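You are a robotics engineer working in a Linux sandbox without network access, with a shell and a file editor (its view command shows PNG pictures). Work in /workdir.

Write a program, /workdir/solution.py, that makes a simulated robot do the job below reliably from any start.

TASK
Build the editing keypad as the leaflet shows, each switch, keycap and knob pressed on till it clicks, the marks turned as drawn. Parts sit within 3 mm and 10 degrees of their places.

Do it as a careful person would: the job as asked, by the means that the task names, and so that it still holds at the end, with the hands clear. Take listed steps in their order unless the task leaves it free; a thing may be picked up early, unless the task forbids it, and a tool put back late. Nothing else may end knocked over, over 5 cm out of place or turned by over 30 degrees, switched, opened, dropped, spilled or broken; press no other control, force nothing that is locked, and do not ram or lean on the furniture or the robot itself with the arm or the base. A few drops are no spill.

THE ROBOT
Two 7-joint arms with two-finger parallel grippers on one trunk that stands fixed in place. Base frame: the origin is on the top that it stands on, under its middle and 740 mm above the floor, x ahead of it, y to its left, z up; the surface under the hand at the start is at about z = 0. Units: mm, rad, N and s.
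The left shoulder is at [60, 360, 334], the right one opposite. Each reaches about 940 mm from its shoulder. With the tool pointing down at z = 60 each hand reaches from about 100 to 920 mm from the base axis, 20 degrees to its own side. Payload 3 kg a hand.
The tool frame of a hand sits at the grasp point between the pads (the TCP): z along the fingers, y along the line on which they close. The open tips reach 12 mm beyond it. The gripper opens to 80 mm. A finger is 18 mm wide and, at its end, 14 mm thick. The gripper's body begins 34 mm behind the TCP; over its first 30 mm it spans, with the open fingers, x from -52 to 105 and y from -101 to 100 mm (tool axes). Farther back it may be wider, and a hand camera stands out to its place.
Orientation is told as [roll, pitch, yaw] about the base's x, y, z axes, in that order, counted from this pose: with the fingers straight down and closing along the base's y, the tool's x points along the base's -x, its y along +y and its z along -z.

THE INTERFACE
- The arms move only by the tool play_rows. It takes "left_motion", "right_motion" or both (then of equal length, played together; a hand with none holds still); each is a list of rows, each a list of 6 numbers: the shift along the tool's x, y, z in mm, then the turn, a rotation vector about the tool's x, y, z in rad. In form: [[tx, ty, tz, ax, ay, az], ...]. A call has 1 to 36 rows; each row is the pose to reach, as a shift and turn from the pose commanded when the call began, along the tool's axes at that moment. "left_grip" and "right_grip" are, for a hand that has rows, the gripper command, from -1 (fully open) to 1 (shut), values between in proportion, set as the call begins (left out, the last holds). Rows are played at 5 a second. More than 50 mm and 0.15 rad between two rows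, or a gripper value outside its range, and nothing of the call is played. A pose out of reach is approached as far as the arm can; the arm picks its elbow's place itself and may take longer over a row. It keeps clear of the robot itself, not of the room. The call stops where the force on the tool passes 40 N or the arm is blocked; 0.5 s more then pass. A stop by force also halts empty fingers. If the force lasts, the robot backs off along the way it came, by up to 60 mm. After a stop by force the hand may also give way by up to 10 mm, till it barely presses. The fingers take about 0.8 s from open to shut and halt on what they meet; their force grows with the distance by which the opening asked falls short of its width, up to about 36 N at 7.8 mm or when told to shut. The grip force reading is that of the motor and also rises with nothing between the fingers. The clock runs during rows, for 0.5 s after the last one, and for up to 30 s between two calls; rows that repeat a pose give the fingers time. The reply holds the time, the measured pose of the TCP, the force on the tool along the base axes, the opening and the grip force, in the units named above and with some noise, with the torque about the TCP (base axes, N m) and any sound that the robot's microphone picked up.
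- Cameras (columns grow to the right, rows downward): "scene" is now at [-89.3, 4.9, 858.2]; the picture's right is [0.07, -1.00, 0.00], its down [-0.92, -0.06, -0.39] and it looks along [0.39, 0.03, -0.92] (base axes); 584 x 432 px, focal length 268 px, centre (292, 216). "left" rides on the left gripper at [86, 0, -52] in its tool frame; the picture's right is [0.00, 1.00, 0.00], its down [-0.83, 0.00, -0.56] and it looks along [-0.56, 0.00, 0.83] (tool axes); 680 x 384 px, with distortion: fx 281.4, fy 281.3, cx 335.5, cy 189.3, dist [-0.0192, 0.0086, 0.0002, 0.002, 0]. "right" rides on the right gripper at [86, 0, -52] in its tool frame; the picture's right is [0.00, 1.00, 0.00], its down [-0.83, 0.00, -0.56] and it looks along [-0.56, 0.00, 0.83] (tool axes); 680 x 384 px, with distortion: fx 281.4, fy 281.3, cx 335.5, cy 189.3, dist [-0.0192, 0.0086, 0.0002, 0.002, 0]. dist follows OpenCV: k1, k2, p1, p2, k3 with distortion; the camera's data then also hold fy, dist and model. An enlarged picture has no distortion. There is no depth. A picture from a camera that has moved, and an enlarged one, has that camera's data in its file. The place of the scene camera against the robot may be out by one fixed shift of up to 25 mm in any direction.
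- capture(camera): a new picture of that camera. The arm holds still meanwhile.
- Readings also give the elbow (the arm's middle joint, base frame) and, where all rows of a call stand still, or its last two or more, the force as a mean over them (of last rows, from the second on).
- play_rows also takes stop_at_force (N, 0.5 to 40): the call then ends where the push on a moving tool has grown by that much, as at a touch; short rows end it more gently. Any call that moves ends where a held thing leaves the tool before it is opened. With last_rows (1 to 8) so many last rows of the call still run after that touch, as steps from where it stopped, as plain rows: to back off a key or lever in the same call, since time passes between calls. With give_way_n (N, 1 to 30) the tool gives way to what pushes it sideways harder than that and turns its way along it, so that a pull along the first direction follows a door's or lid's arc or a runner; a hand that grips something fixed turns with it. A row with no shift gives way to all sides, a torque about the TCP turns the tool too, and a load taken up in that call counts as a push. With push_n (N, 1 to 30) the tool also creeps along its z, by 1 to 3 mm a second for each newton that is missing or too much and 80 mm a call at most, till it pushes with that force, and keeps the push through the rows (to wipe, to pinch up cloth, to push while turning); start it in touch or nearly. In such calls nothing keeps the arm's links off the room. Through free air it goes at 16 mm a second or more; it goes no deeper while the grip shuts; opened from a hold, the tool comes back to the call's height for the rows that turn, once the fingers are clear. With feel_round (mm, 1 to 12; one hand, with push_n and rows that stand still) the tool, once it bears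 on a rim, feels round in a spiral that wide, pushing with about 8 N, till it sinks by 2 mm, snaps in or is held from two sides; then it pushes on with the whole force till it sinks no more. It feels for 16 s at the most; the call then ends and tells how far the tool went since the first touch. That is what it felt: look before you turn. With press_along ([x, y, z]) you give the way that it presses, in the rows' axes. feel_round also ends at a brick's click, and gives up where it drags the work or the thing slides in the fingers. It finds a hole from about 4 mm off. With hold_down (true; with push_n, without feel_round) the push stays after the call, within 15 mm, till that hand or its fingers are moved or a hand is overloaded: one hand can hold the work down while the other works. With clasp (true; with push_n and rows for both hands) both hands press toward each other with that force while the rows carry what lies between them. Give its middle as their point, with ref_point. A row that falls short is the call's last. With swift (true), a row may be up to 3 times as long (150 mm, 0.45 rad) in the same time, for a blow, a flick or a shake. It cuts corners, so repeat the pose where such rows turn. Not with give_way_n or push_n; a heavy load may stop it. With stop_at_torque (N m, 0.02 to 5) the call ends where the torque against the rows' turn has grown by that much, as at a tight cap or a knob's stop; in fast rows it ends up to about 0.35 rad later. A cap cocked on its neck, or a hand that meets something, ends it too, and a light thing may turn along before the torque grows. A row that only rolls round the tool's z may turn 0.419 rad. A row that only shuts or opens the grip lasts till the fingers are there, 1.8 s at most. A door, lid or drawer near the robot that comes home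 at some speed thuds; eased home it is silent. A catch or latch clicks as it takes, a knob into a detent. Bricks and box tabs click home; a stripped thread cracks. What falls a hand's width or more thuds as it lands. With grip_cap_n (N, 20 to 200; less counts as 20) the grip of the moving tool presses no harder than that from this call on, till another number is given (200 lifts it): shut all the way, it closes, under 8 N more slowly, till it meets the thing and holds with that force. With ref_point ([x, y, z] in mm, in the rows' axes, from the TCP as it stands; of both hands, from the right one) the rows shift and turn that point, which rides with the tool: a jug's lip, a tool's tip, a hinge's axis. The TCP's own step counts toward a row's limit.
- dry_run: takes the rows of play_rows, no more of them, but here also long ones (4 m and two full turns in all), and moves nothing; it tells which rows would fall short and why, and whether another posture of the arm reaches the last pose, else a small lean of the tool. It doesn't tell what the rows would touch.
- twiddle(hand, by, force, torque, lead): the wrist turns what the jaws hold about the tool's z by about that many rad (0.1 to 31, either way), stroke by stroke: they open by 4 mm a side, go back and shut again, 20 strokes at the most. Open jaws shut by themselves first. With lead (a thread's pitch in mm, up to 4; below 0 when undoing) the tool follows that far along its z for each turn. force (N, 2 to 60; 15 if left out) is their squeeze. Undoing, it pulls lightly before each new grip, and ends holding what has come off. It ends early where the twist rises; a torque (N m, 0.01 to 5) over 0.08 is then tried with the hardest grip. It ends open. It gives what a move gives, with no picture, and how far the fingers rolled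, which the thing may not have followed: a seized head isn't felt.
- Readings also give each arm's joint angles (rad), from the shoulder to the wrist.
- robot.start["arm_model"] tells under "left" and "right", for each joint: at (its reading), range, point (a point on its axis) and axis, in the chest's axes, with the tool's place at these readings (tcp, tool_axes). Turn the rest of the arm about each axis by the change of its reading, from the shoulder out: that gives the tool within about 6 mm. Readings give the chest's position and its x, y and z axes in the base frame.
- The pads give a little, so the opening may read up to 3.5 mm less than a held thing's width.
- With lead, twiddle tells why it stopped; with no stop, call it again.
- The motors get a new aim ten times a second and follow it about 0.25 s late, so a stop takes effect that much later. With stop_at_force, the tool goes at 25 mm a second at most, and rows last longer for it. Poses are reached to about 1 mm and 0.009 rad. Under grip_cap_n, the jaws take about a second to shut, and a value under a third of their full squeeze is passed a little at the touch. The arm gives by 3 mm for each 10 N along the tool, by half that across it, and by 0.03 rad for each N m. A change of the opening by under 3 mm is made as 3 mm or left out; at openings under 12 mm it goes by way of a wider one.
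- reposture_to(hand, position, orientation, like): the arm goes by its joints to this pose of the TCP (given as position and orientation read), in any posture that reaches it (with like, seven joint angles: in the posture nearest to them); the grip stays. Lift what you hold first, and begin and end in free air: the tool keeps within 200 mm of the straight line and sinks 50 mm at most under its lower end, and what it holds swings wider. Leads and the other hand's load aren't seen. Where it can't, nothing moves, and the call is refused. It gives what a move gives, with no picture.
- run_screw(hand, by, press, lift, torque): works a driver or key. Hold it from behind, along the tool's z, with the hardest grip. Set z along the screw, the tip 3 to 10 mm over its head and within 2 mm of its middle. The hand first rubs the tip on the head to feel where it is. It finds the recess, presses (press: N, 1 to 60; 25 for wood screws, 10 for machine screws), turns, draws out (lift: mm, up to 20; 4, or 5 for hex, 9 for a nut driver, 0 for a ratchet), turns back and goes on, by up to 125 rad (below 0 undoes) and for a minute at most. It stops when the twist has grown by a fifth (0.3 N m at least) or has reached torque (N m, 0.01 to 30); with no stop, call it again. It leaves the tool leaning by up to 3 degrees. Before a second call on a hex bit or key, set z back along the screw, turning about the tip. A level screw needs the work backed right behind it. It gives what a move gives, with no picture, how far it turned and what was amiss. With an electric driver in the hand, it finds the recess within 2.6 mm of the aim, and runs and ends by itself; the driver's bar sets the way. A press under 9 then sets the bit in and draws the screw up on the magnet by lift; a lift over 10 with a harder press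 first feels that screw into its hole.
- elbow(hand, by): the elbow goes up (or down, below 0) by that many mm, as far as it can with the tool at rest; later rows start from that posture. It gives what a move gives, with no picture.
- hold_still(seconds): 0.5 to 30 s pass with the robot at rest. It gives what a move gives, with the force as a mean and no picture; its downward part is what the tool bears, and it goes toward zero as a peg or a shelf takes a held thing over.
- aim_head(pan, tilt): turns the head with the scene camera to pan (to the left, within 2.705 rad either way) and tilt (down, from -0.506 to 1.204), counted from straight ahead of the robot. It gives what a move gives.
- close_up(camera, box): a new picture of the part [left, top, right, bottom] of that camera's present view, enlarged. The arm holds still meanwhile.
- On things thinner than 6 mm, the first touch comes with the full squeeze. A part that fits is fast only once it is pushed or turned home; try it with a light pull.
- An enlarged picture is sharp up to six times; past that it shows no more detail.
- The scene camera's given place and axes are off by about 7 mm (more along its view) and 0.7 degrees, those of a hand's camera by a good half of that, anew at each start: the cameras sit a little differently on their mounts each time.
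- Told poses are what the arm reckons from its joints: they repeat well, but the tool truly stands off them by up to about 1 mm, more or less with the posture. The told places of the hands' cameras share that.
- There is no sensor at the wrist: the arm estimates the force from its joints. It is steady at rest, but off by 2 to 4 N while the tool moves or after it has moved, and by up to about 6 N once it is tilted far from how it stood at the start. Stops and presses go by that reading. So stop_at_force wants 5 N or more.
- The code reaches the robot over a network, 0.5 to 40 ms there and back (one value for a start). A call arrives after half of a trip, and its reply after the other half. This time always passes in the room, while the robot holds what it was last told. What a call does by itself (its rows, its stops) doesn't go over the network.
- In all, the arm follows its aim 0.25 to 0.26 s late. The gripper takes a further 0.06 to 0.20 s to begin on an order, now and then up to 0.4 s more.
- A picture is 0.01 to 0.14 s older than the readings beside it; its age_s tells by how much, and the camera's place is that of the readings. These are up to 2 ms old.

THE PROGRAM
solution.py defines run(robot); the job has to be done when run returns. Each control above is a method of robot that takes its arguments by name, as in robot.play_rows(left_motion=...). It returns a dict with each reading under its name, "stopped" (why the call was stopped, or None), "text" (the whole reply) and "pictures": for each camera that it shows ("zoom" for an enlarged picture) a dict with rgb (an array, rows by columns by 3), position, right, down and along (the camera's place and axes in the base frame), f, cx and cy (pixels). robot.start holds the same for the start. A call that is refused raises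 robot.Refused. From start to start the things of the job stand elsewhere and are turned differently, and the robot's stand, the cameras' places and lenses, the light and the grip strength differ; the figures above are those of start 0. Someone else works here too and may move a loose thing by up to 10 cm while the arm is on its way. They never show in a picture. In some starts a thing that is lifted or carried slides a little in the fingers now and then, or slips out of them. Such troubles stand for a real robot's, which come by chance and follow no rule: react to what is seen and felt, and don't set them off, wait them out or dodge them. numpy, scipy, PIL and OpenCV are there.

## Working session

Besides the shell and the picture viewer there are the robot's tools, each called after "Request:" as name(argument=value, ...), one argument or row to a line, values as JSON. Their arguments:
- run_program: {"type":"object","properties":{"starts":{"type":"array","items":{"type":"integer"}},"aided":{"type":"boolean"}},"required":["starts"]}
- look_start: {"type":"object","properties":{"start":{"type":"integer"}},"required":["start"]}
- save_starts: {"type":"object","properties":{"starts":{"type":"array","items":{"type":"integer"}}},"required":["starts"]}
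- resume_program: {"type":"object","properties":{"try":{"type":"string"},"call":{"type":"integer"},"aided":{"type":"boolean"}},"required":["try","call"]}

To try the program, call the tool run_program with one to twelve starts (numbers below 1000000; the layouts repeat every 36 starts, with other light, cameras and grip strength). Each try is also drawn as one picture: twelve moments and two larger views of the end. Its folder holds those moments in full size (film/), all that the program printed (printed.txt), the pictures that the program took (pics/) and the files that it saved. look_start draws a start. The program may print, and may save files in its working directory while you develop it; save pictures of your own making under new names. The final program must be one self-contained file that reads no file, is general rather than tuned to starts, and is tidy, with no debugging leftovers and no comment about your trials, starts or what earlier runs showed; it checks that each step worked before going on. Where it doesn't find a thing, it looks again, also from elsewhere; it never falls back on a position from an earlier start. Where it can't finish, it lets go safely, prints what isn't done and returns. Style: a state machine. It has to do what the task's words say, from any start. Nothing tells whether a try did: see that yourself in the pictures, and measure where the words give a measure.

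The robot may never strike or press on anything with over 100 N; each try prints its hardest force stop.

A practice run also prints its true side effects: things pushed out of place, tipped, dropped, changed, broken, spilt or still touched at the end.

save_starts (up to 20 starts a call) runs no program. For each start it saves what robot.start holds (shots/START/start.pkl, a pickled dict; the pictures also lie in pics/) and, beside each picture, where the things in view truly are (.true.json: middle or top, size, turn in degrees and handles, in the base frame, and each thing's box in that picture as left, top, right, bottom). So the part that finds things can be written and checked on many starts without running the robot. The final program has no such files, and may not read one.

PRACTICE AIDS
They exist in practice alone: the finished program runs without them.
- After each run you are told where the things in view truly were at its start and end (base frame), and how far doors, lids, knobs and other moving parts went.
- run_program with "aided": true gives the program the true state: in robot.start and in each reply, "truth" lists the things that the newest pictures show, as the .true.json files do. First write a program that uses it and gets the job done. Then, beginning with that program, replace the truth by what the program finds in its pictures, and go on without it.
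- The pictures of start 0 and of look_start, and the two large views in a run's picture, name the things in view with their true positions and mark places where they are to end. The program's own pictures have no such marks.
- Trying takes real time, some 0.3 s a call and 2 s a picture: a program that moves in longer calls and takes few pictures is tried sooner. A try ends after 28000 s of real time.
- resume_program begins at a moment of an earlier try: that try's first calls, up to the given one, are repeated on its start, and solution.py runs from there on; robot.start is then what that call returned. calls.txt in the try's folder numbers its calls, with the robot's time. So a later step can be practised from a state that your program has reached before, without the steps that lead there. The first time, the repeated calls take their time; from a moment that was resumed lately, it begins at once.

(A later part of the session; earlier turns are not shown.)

```bash
cd /workdir; cat runs/010*/printed.txt | grep -v '^  \(up\|down\|open\)\|^ hover' | sed 's/"stopped in row.*asked.*"/STOP/; s/ o=\[[^]]*\]//; s/ t=[0-9.]*//' | cut -c1-220
```

```text
TRIAL 0 (0, 0) rows
 two views [395.08  63.1    1.11] 3.1138181936550637 1.0 0.8533834586466166 in tool [ 0.02 -0.5  18.97]
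  shut p=[395.7, 63.4, 20.3] F=[1.2, 1.0, 1.0] w=13.1 g=36.3 []
 case [335.45 165.9    0.45] -165.25464362297205 0.3020833333333333 0.0
 in hand [ 0.02 -0.5  18.97] [ 0.58 -0.27 18.98] [ 0.3  -0.32 -0.13] 1.0 0.5075187969924813 free z [ 0.23 -0.23 19.43]
 contact at [411.16 163.36  42.98] bottom z = tcp - 18.976280130482188
  approach [0.34 0.14 0.32]
  rows 6 p=[411.2, 163.3, 40.3] F=[0.7, 0.2, 1.0] w=13.1 g=35.6 [STOP]
  rows 12 p=[411.2, 163.2, 39.1] F=[-1.6, 1.0, 9.9] w=13.1 g=35.9 ['heard: snap']
 after [-72.    21.99  19.05] 0.0012421314793646786 0.8461538461538461
TRIAL 1 (1.0, 0) give
 two views [265.21  42.99   0.44] -21.135212272807912 1.0 0.7556390977443609 in tool [-0.13 -0.67 19.6 ]
  shut p=[265.2, 43.3, 20.0] F=[0.9, 1.4, 0.1] w=13.1 g=35.9 []
 case [335.89 165.74   0.45] -164.98894777595208 0.39453125 0.0
 in hand [-0.13 -0.67 19.6 ] [-0.33 -0.22 19.6 ] [ 0.79  0.43 -0.53] 0.9767441860465116 0.6278195488721805 free z [-0.34 -0.17 19.67]
 contact at [385.63 156.53  43.6 ] bottom z = tcp - 19.60280983996629
  approach [0.07 0.27 0.1 ]
  give 6 p=[385.8, 156.3, 39.1] F=[1.2, 0.2, -2.2] w=13.1 g=35.2 ['heard: snap', STOP]
 after [-47.    22.04  17.41] 0.005185712743896559 0.8461538461538461
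TRIAL 2 (0, 1.2) feel
 two views [372.05 290.16  -0.31] 123.99662195093246 1.0 0.8120300751879699 in tool [-0.75 -0.35 19.93]
  shut p=[371.3, 289.9, 20.0] F=[-0.4, 0.6, 2.9] w=13.1 g=36.0 []
 case [334.87 165.68   0.45] -165.10809106048714 0.5535714285714286 0.0
 in hand [-0.75 -0.35 19.93] [-1.09 -0.24 19.93] [-0.16 -0.75 -0.23] 0.9302325581395349 0.5827067669172933 free z [-0.96 -0.17 19.77]
 contact at [360.98 148.86  43.93] bottom z = tcp - 19.925291531364195
  approach [ 0.12  0.24 -0.83]
  feel p=[360.8, 149.5, 38.6] F=[-1.6, -0.1, 2.5] w=13.1 g=35.6 ['the left tool went since the first touch: [-0.6, 0.1, -3.8]', 'heard: snap', 'stopped in row 4 (left hand): it sank and bears again, or is held from two s
 after [-22.    22.    17.49] 0.0004153703780373555 0.3269230769230769
TRIAL 3 (1.5, 1) feel
 two views [411.11 303.13   0.65] -101.82384032245776 0.6976744186046512 0.5263157894736842 in tool [-0.03 -0.54 19.72]
  shut p=[411.1, 303.3, 20.7] F=[0.5, 0.9, 2.6] w=13.1 g=35.9 []
 case [334.33 165.14   0.45] -165.29574281036668 0.6302083333333334 0.0
 in hand [-0.03 -0.54 19.72] [-0.2  -0.29 19.72] [-0.46  0.46 -0.57] 1.0 0.6461538461538462 free z [-0.41 -0.28 19.98]
 contact at [335.56 141.98  43.72] bottom z = tcp - 19.720748630297862
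  approach [0.74 0.02 0.78]
  feel p=[335.1, 143.4, 39.4] F=[0.1, 1.0, 3.9] w=13.1 g=35.9 ['the left tool went since the first touch: [-0.7, 1.0, -3.9]', 'heard: snap', 'stopped in row 4 (left hand): it sank and bears again, or is held from two sid
 after [ 3.   22.   17.25] 0.00037609022479207166 0.3269230769230769
TRIAL 4 (0, 0) rows
 two views [219.61  34.79   0.39] 56.71719929790499 0.6976744186046512 0.7683397683397684 in tool [-0.11  0.1  19.28]
  shut p=[219.3, 34.6, 19.9] F=[-0.2, 0.2, 1.8] w=13.1 g=36.2 []
 case [333.88 165.87   0.45] -165.3300936049688 0.49375 0.0
 in hand [-0.11  0.1  19.28] [-0.17 -0.31 19.28] [ 0.43 -0.02  0.  ] 1.0 0.61003861003861 free z [-0.39 -0.32 19.52]
 contact at [312.12 137.74  43.28] bottom z = tcp - 19.28344845357207
  approach [ 0.38 -0.24  0.02]
  rows 6 p=[312.0, 137.9, 43.1] F=[-1.9, 1.5, 0.2] w=13.1 g=35.6 [STOP]
  rows 12 p=[311.7, 137.7, 42.0] F=[0.5, 1.8, -0.4] w=13.1 g=35.9 [STOP]
  rows 20 p=[312.3, 137.8, 39.0] F=[-2.2, 0.1, 11.2] w=13.1 g=35.4 ['heard: snap']
 after [28.   21.97 18.43] 0.0038968796014594866 0.8461538461538461
TRIAL red (0, 0) rows
 two views [328.98  53.65   1.38] 45.93796250091574 0.4166666666666667 0.7088607594936709 in tool [ 1.1  -0.57 12.75]
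  shut p=[329.8, 53.1, 14.3] F=[1.4, 1.3, -0.2] w=17.1 g=35.7 []
 case [333.65 165.55   0.45] -165.23364162257204 0.25 0.0
 in hand [ 1.1  -0.57 12.75] [ 0.89 -0.29 12.75] [ 0.36  0.   -0.09] 0.3333333333333333 0.8291139240506329 free z [ 0.89 -0.3  12.75]
 contact at [409.67 163.14  47.25] bottom z = tcp - 12.746747299970401
  approach [-0.07  0.46  0.35]
  rows 6 p=[409.2, 163.4, 46.2] F=[-0.9, 1.8, 3.1] w=17.1 g=36.1 [STOP]
  rows 12 p=[409.2, 163.3, 46.3] F=[0.7, 0.9, 1.9] w=17.1 g=36.2 [STOP]
  rows 20 p=[409.0, 163.3, 45.0] F=[-0.6, 1.2, 4.1] w=17.1 g=36.5 ['heard: snap', STOP]
 after [-72.    22.    32.12] 9.105125409335483e-05 0.25
TRIAL yellow (0.8, 0) rows
 two views [361.45 -43.81   1.4 ] 42.12597933696733 0.8888888888888888 0.4177215189873418 in tool [-0.53 -1.   13.33]
  shut p=[360.4, -43.1, 14.8] F=[-0.1, 1.1, 2.0] w=17.1 g=35.9 []
 case [334.11 166.22   0.45] -165.07950629981715 0.27884615384615385 0.0
 in hand [-0.53 -1.   13.33] [-0.93 -0.23 13.33] [ 0.32  0.67 -0.31] 1.0 0.620253164556962 free z [-1.06 -0.22 13.44]
 contact at [383.45 156.84  47.83] bottom z = tcp - 13.332685335591023
  approach [ 0.05 -0.24 -0.23]
  rows 6 p=[383.5, 156.8, 46.6] F=[1.8, 0.2, 1.0] w=17.1 g=36.2 [STOP]
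  rows 12 p=[383.7, 156.6, 46.7] F=[1.0, 0.6, 0.1] w=17.1 g=36.0 [STOP]
  rows 20 p=[383.5, 156.5, 45.2] F=[-2.0, 3.1, 16.4] w=17.1 g=35.8 ['heard: snap']
 after [-47.    22.03  30.37] 0.003917663000195679 1.0
TRIAL blue (0, 1.5) rows
 two views [291.7  -78.81   2.04] 65.30209005353153 0.5 0.3037974683544304 in tool [ 3.1  -0.77 11.79]
  shut p=[294.6, -79.6, 13.7] F=[0.3, 1.0, 0.8] w=17.1 g=36.2 []
 case [333.85 166.02   0.45] -165.15582663597294 0.3782051282051282 0.0
 in hand [ 3.1  -0.77 11.79] [ 3.25 -0.34 11.79] [ 0.74 -0.11  0.07] 1.0 0.9556962025316456 free z [ 3.12 -0.34 11.99]
 contact at [364.19 150.1   46.29] bottom z = tcp - 11.78652733089504
  approach [-0.19  0.3   0.21]
  rows 6 p=[363.9, 150.5, 46.6] F=[1.1, 1.5, 0.5] w=17.1 g=35.6 [STOP]
  rows 12 p=[363.9, 150.8, 45.7] F=[1.3, 0.9, 1.9] w=17.1 g=35.8 [STOP]
  rows 20 p=[363.7, 150.8, 44.6] F=[0.8, 1.8, 2.9] w=17.1 g=36.0 ['heard: snap', STOP]
 after [-22.    22.    32.21] 0.00017728448565482153 0.38461538461538464
TRIAL black (1.5, 1) feel
 two views [381.69 -90.89   1.71] 94.36457694639857 0.75 0.8544303797468354 in tool [ 0.85  0.93 12.68]
  shut p=[382.7, -91.8, 14.3] F=[-0.8, 0.7, 1.2] w=17.1 g=35.9 []
 case [335.3  165.75   0.45] -165.1515098043824 0.5961538461538461 0.0
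 in hand [ 0.85  0.93 12.68] [ 0.93 -0.29 12.68] [ 0.97  0.17 -0.04] 1.0 0.740506329113924 free z [ 0.83 -0.3  12.81]
 contact at [337.67 142.88  47.18] bottom z = tcp - 12.68235370065429
  approach [-0.17  0.12 -0.08]
  feel p=[334.8, 145.6, 45.0] F=[-0.7, 1.7, 4.3] w=17.1 g=35.8 ['the left tool went since the first touch: [-2.7, 2.1, -1.0]', 'heard: snap', 'stopped in row 4 (left hand): it sank and bears again, or is held from two si
 after [ 3.  22.  28.3] 0.0009527029936640163 0.34615384615384615
TRIAL purple (-1.5, 0) give
 two views [257.76 -15.77   1.89] 98.65690534595304 0.8235294117647058 0.7658227848101266 in tool [ 1.29 -0.26 11.88]
  shut p=[259.2, -15.6, 13.7] F=[1.5, 1.2, 2.7] w=17.1 g=35.8 []
 case [335.83 165.7    0.45] -164.98313932670905 0.17307692307692307 0.0
 in hand [ 1.29 -0.26 11.88] [ 1.41 -0.29 11.88] [ 0.45  0.33 -0.22] 1.0 0.8734177215189873 free z [ 1.28 -0.32 12.  ]
 contact at [317.22 138.24  46.38] bottom z = tcp - 11.876998124485056
  approach [-0.12 -0.64 -0.28]
  give 6 p=[317.1, 137.6, 48.1] F=[1.7, 2.2, 2.0] w=17.1 g=36.5 [STOP]
  give 12 p=[317.1, 137.5, 48.2] F=[0.7, 1.0, 0.3] w=17.1 g=35.9 [STOP]
  give 20 p=[317.2, 137.6, 47.8] F=[1.7, 0.6, -0.9] w=17.1 g=36.7 [STOP]
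  give 30 p=[317.3, 137.5, 47.1] F=[-0.2, 1.2, 18.9] w=17.1 g=35.7 []
 after [28.   22.   33.81] 0.00011330323561331308 0.17647058823529413
TRIAL knob (0, 0) rows
 two views [381.93 362.13   0.66] 22.556437312881517 0.0 0.8154761904761905 in tool [-0.39 -0.83 16.12]
  shut p=[381.7, 362.6, 16.9] F=[0.9, 1.8, 1.2] w=20.7 g=36.6 []
 case [335.47 165.46   0.45] -165.0117232474755 0.0 0.21212121212121213
 in hand [-0.39 -0.83 16.12] [-0.61 -0.19 16.12] [0.23 0.07 0.01] 0.0 0.6964285714285714 free z [-0.69 -0.19 16.17]
 contact at [274.84 126.65  54.12] bottom z = tcp - 16.11556625593127
  approach [-0.74 -0.05  0.18]
  rows 6 p=[274.4, 127.0, 54.7] F=[0.4, 0.1, 1.1] w=20.7 g=35.8 [STOP]
  rows 12 p=[274.4, 126.9, 54.7] F=[0.3, 0.5, 2.6] w=20.7 g=36.1 [STOP]
  rows 20 p=[274.3, 126.9, 54.6] F=[1.1, 0.2, 0.6] w=20.7 g=35.6 [STOP]
  rows 30 p=[274.3, 127.0, 53.9] F=[-0.3, -0.7, 1.0] w=20.9 g=36.2 [STOP]
 after [68.   22.   30.46] 0.00015336387467649465 0.18023255813953487
TRIAL knob (1.2, 0) rows
 two views [ 232.21 -183.41    0.93] -55.771872856472704 0.0 0.6046511627906976 in tool [ 1.01 -0.27 17.21]
  shut p=[232.8, -184.1, 18.2] F=[0.0, 2.7, 0.9] w=20.9 g=35.9 []
 case [335.06 165.48   0.45] -165.01169151753513 0.0 0.3333333333333333
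 in hand [ 1.01 -0.27 17.21] [ 0.42 -0.18 17.22] [0.24 0.45 0.02] 0.0 0.6766467065868264 free z [ 0.21 -0.17 17.37]
 contact at [262.89 169.12  55.22] bottom z = tcp - 17.216452507253052
  approach [0.01 0.48 0.08]
  rows 6 p=[262.9, 169.5, 55.8] F=[0.2, 1.4, 0.5] w=20.9 g=36.6 [STOP]
  rows 12 p=[262.9, 169.4, 55.8] F=[0.4, 1.6, 0.0] w=20.9 g=36.0 [STOP]
  rows 20 p=[263.1, 169.4, 55.6] F=[0.8, 0.9, -0.9] w=20.9 g=35.8 [STOP]
  rows 30 p=[263.3, 169.0, 54.3] F=[1.0, 1.0, 0.1] w=21.1 g=35.7 [STOP]
 after [ 68.  -22.   31.1] 0.0001372558285896914 0.09883720930232558
```

```bash
cd /workdir && ls . src dev runs shots && cat src/10_geometry.py src/20_kit.py src/30_vision.py
```

```text
.:
dev
pics
runs
shots
solution.py
src
start0

dev:
base.py
cal0.npy
exp.py
mont.py
t1.py
t2.py
t3.py
t4.py
t5.py
vis.py

runs:
002_start1
003_start0
004_start0
005_start0
006_start0
007_start0
008_start0
009_start0
010_start0

shots:
0
1
10
11
12
13
14
15
16
17
18
19
2
3
4
5
6
7
8
9

src:
10_geometry.py
20_kit.py
30_vision.py
import cv2
import numpy as np
from scipy import ndimage
from scipy.optimize import least_squares
from scipy.spatial import ConvexHull
from scipy.spatial.transform import Rotation

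# ---------------------------------------------------------------- geometry

QUARTER = np.pi / 2
UP = np.array([0.0, 0.0, 1.0])


def wrap(angle, period=2 * np.pi):
    return (angle + period / 2) % period - period / 2


def turn(vector):
    return cv2.Rodrigues(np.asarray(vector, float))[0]


def turn_vector(matrix):
    return Rotation.from_matrix(matrix).as_rotvec()


class Pose:
    """A rigid placement: position p (mm) and axes R (as columns)."""

    def __init__(self, p=(0, 0, 0), R=None):
        self.p = np.array(p, float)
        self.R = np.eye(3) if R is None else R

    @staticmethod
    def flat(x, y, z, yaw=0.0):
        return Pose((x, y, z), turn((0, 0, yaw)))

    def __matmul__(self, other):
        return Pose(self.p + self.R @ other.p, self.R @ other.R)

    def __call__(self, points):
        return np.asarray(points, float) @ self.R.T + self.p

    def inverse(self):
        return Pose(-self.R.T @ self.p, self.R.T)

    def moved(self, shift):
        return Pose(self.p + shift, self.R)

    def nudged(self, step):
        """Shifted and turned along its own axes by a six-vector."""
        return self @ Pose(step[:3], turn(step[3:6]))

    def step_to(self, other):
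        relative = self.inverse() @ other
        return np.r_[relative.p, turn_vector(relative.R)]

    @property
    def yaw(self):
        return float(np.arctan2(-self.R[0, 1], self.R[1, 1]))

    @property
    def tilt(self):
        return float(np.arccos(min(1.0, abs(self.R[2, 2]))))


TOOL_DOWN = np.diag([-1.0, 1.0, -1.0])


def tool_pose(position, yaw, pitch=0.0):
    return Pose(position, turn((0, 0, yaw)) @ turn((0, pitch, 0)) @ TOOL_DOWN)


def rectangle(x0, x1, y0, y1):
    return np.array([(x0, y0), (x1, y0), (x1, y1), (x0, y1)], float)


def square(half):
    return rectangle(-half, half, -half, half)


def disc(radius, sides=24):
    angles = np.arange(sides) * 2 * np.pi / sides
    return radius * np.stack([np.cos(angles), np.sin(angles)], 1)


def rounded(half, radius):
    corner = [half - radius + radius * np.array([np.cos(a), np.sin(a)]) for a in (0, QUARTER / 2, QUARTER)]
    return np.vstack([np.array(corner) @ turn((0, 0, k * QUARTER))[:2, :2].T for k in range(4)])


def at_height(outline, z):
    return np.c_[outline, np.full(len(outline), z)]


class Solid:
    """The convex body spanned by level outlines, given as (outline, height) pairs."""

    def __init__(self, *levels):
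        self.points = np.vstack([at_height(outline, z) for outline, z in levels])
        self.planes = np.unique(ConvexHull(self.points).equations.round(6), axis=0)

    def hides(self, eye, points, grow=-0.08):
        start = self.planes[:, :3] @ eye + self.planes[:, 3] - grow
        rate = (points - eye) @ self.planes[:, :3].T
        crossing = -start / np.where(np.abs(rate) < 1e-9, 1e-9, rate)
        enter = np.where(rate < 0, crossing, -np.inf).max(1)
        leave = np.where(rate >= 0, crossing, np.inf).min(1)
        return (enter < leave) & (enter < 1) & (leave > 0)


# ---------------------------------------------------------------- the kit

DARK, LIGHT, TEAL = np.full(3, -0.58), np.full(3, 0.58), np.array([-0.95, -0.2, -0.2])


class Shape:
    """What a camera sees of a thing: convex solids, and flat marks (counter-clockwise outlines)
    with the way the colour changes on entering them."""

    def __init__(self, solids=(), marks=(), contrast=DARK, spacing=0.5):
        self.solids, self.marks, self.contrast, self.spacing = list(solids), list(marks), contrast, spacing


class Kind:
    """A kind of part. Heights are counted from its underside."""

    def __init__(self, name, group, shape, period, colour=None):
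        self.name, self.group, self.shape, self.period, self.colour = name, group, shape, period, colour
        self.face, self.top, self.width, self.tips = {
            "switch": (12.0, 15.7, 15.7, 7.4),
            "keycap": (10.5, 10.5, 18.0, 1.5),
            "knob": (18.0, 18.0, 22.5, 4.0)}[group]


def keycap(name, colour, contrast, period, *marks):
    body = Solid((rounded(9, 1.2), 0), (rounded(9, 1.2), 3), (rounded(7.5, 1.9), 9.9), (rounded(6.8, 1.4), 10.5))
    shape = Shape([body], [at_height(np.array(mark, float), 10.5) for mark in marks], contrast)
    return Kind(name + " keycap", "keycap", shape, period, np.array(colour, float))


ARROWS = [np.array([(x, -3.27), (x + 5, 0), (x, 3.27)]) for x in (-5, 0)]
PLUS = [np.array([(4.45, -1.14), (4.45, 1.14), (1.14, 1.14)]) @ turn((0, 0, k * QUARTER))[:2, :2].T for k in range(4)]
KEYCAPS = [
    keycap("white", (225, 225, 220), DARK, 4 * QUARTER, *[-arrow for arrow in ARROWS]),
    keycap("green", (50, 150, 75), LIGHT, 4 * QUARTER, [(-3.2, -4), (4.2, 0), (-3.2, 4)]),
    keycap("yellow", (230, 190, 40), DARK, 2 * QUARTER, rectangle(1, 3.4, -3.9, 3.9), rectangle(-3.4, -1, -3.9, 3.9)),
    keycap("black", (45, 45, 48), LIGHT, QUARTER, square(3.47)),
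    keycap("purple", (120, 70, 170), LIGHT, 4 * QUARTER, *ARROWS),
    keycap("red", (200, 50, 50), LIGHT, QUARTER, disc(3.97)),
    keycap("blue", (45, 95, 190), LIGHT, QUARTER, np.vstack(PLUS)),
    keycap("pink", (235, 130, 170), DARK, 2 * QUARTER, rectangle(-4.45, 4.45, -1.14, 1.14)),
    keycap("orange", (235, 125, 45), DARK, QUARTER, disc(4.5, 4)),
]
SWITCH = Kind("switch", "switch", Shape(
    [Solid((rounded(6.3, 0.4), 0), (rounded(6.95, 0.5), 0.7), (rounded(6.95, 0.5), 5.2)),
     Solid((rounded(7.85, 0.7), 5.2), (rounded(7.85, 0.7), 6.2)),
     Solid((rounded(7.3, 0.7), 6.2), (rounded(7.1, 0.7), 10.3), (rounded(5.93, 0.7), 11.9)),
     Solid((rectangle(-2.06, 2.06, -0.65, 0.65), 11.9), (rectangle(-2.06, 2.06, -0.65, 0.65), 15.6)),
     Solid((rectangle(-0.65, 0.65, -2.06, 2.06), 11.9), (rectangle(-0.65, 0.65, -2.06, 2.06), 15.6))],
    [at_height(square(3.47), 12.0)], TEAL), QUARTER, np.array([215.0, 215.0, 215.0]))
KNOB = Kind("knob", "knob", Shape(
    [Solid((disc(10.4), 0), (disc(11.2), 1), (disc(11.4), 15.5), (disc(11), 16.7), (disc(10.05), 17.8))]),
    None, np.array([42.0, 42.0, 45.0]))
KINDS = [SWITCH, KNOB] + KEYCAPS

# The case's frame lies on the table under its middle, x toward the shafts, y toward the longer row.
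CASE_HALF = np.array([95.0, 52.5])
PLATE_Z, SHAFT_Z = 24.0, 38.0
SOCKETS = np.array([(-72 + 25 * i, y) for y, count in ((22, 5), (-22, 4)) for i in range(count)], float)
SHAFTS = np.array([(68, 22), (68, -22)], float)
SOCKET_HALF = 7.18


# ---------------------------------------------------------------- pictures

class View:
    """One picture with its camera. `fix` corrects the told place of the camera, along its own axes."""

    def __init__(self, picture, fix=np.zeros(6)):
        self.image = np.asarray(picture["rgb"], np.float32)
        left, _, right = np.linalg.svd(np.array([picture["right"], picture["down"], picture["along"]]).T)
        self.told = Pose(picture["position"], left @ right)
        self.camera = self.told.nudged(fix)
        self.focal = np.array([picture["f"], picture.get("fy", picture["f"])])
        self.centre = np.array([picture["cx"], picture["cy"]]) - 0.5
        self.dist = picture.get("dist")
        self.size = np.array(self.image.shape[1::-1])

    def distort(self, xy):
        if self.dist is None:
            return xy
        k1, k2, p1, p2, k3 = self.dist
        x, y = np.clip(xy[..., 0], -2, 2), np.clip(xy[..., 1], -2, 2)
        r = x * x + y * y
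        gain = r * (k1 + r * (k2 + r * k3))
        return xy + np.stack([x * gain + 2 * p1 * x * y + p2 * (r + 2 * x * x),
                              y * gain + p1 * (r + 2 * y * y) + 2 * p2 * x * y], -1)

    def project(self, points):
        local = (np.asarray(points, float) - self.camera.p) @ self.camera.R
        return self.centre + self.focal * self.distort(local[..., :2] / np.maximum(local[..., 2:], 1e-3))

    def on_level(self, pixels, z):
        wanted = xy = (np.asarray(pixels, float) - self.centre) / self.focal
        for _ in range(4):
            xy = xy + wanted - self.distort(xy)
        rays = np.concatenate([xy, np.ones_like(xy[..., :1])], -1) @ self.camera.R.T
        return self.camera.p + rays * (z - self.camera.p[2]) / np.minimum(rays[..., 2:], -1e-3)

    def inside(self, pixels, margin=0.0):
        return np.all((pixels >= margin) & (pixels <= self.size - 1 - margin), -1)

    def scale(self, point):
        """Pixels per mm at a point."""
        return self.focal[0] / max(1.0, (point - self.camera.p) @ self.camera.R[:, 2])

    def sample(self, pixels, image=None):
        pixels = pixels.astype(np.float32)
        return cv2.remap(self.image if image is None else image, pixels[..., 0], pixels[..., 1],
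                         cv2.INTER_LINEAR, borderMode=cv2.BORDER_REPLICATE)

    def flatten(self, pose, half, density):
        """The x-y plane of `pose` as seen square on (columns along x, rows along y), and where it is in view."""
        xs, ys = (np.arange(-round(h * density), round(h * density) + 1) / density for h in np.broadcast_to(half, 2))
        x, y = np.meshgrid(xs, ys)
        pixels = self.project(pose(np.stack([x, y, np.zeros_like(x)], -1)))
        blur = 0.4 * self.scale(pose.p) / density
        image = cv2.GaussianBlur(self.image, (0, 0), min(blur, 4.0)) if blur > 0.6 else self.image
        return self.sample(pixels, image), self.inside(pixels)


class Edges:
    """Points along the visible edges of a shape in one view, and where the picture shows those edges."""

    def __init__(self, view, shape, pose, screens=()):
        self.view = view
        eye = pose.inverse()(view.camera.p)
        outlines = [solid.points[cv2.convexHull(view.project(pose(solid.points)).astype(np.float32),
                                                returnPoints=False)[:, 0]] for solid in shape.solids]
        points, tangents, marked = [], [], []
        for index, outline in enumerate(outlines + shape.marks):
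            sides = np.roll(outline, -1, 0) - outline
            lengths = np.linalg.norm(sides, axis=1)
            counts = np.maximum((lengths > 0.6) * 1, (lengths / shape.spacing - 0.8).astype(int))
            side = np.repeat(np.arange(len(outline)), counts)
            share = (np.arange(len(side)) - (np.cumsum(counts) - counts)[side] + 1) / (counts[side] + 1)
            along = outline[side] + sides[side] * share[:, None]
            seen = np.ones(len(side), bool)
            for other, solid in enumerate(shape.solids):
                if other != index:
                    seen &= ~solid.hides(eye, along, 0.1 if solid.points[:, 2].max() > 15 else -0.08)
            for solid, place in screens:
                back = place.inverse()
                seen &= ~solid.hides(back(view.camera.p), back(pose(along)), 0.5)
            points.append(along[seen])
            tangents.append((sides[side] / lengths[side, None])[seen])
            marked.append(np.full(seen.sum(), index >= len(outlines)))
        self.points, self.tangents, self.marked = np.vstack(points), np.vstack(tangents), np.concatenate(marked)
        self.contrast = shape.contrast

    def measure(self, pose, reach):
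        """Looks across each edge, `reach` mm to both sides, for the sharpest change of colour."""
        view = self.view
        self.scale = view.scale(pose(self.points.mean(0)))
        pixels = view.project(pose(self.points))
        along = view.project(pose(self.points + 0.1 * self.tangents)) - pixels
        along /= np.linalg.norm(along, axis=1, keepdims=True) + 1e-9
        self.normals = np.stack([along[:, 1], -along[:, 0]], 1)
        span = max(2.0, round(reach * self.scale))
        offsets = np.arange(-span - 2.5, span + 2.6, 0.5)
        across = pixels[:, None] + offsets[None, :, None] * self.normals[:, None]
        spread = max(0.6, 0.12 * self.scale)
        profile = sum(view.sample(across + k * spread * along[:, None]) for k in (-1, 0, 1)) / 3
        slope = ndimage.gaussian_filter1d(profile, 2.0, axis=1, order=1) * 2
        grey = slope.mean(2, keepdims=True)
        strength = np.where(self.marked[:, None], slope @ self.contrast, np.linalg.norm(slope - 0.4 * grey, axis=2))
        favoured = strength * (1 - 0.3 * (offsets / span) ** 2)
        best, rows = favoured[:, 5:-5].argmax(1) + 5, np.arange(len(pixels))
        before, peak, after = (strength[rows, best + k] for k in (-1, 0, 1))
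        fine = 0.5 * (before - after) / np.minimum(before - 2 * peak + after, -1e-6)
        self.in_view = view.inside(pixels, span + 2)
        self.found = pixels + (offsets[best] + 0.5 * np.clip(fine, -1, 1))[:, None] * self.normals
        clearness = np.clip(peak / (0.06 * profile.mean((1, 2)) + 2.0), 0, 1)
        self.weights = clearness * (np.abs(fine) < 1.5) * self.in_view * np.where(self.marked, 1.0, 0.5)

    def misses(self, pose):
        return ((self.view.project(pose(self.points)) - self.found) * self.normals).sum(1) / self.scale

    def agreement(self, pose, marked):
        """The share of the marks' (or outlines') points that lie on a clear edge."""
        chosen = self.marked == marked
        good = (np.abs(self.misses(pose)) < max(0.2, 0.7 / self.scale)) & (self.weights > (0.3 if marked else 0.12))
        return float(good[chosen].mean()) if chosen.any() else 0.0


ON_TABLE = np.array([5, 5, 0.001, 1e-5, 1e-5, 1.0])


def fit(views, shape, guess, leeway=ON_TABLE, reaches=(1.2, 0.6, 0.3), screens=()):
    """The pose near `guess` at which the shape's edges lie on those of the pictures.
    `leeway` is how far each of its six coordinates may be expected to be off."""
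    pose, step = guess, np.zeros(6)
    deltas = np.diag([0.02, 0.02, 0.02, 0.002, 0.002, 0.002])
    for reach in reaches:
        edges = [Edges(view, shape, pose, screens) for view in views]
        edges = [edge for edge in edges if len(edge.points)]
        if not edges:
            return guess, []
        for edge in edges:
            edge.measure(pose, reach)
        weights = np.concatenate([edge.weights for edge in edges])

        def misses(at):
            placed = guess.nudged(at)
            return np.concatenate([edge.misses(placed) for edge in edges])

        slopes = np.stack([(misses(step + delta) - misses(step)) / delta.sum() for delta in deltas], 1)
        for tolerance in np.array([1.0, 0.5, 0.3, 0.2, 0.2]) * reach:
            miss = misses(step)
            trust = weights / (1 + (miss / tolerance) ** 2) ** 2 / 0.3 ** 2
            normal = slopes.T @ (slopes * trust[:, None]) + np.diag(leeway ** -2.0)
            step = step - np.linalg.solve(normal, slopes.T @ (trust * miss) + step / leeway ** 2)
        pose = guess.nudged(step)
    return pose, edges


def agreement(edges, pose, marked=True):
    return min((edge.agreement(pose, marked) for edge in edges), default=0.0)
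```

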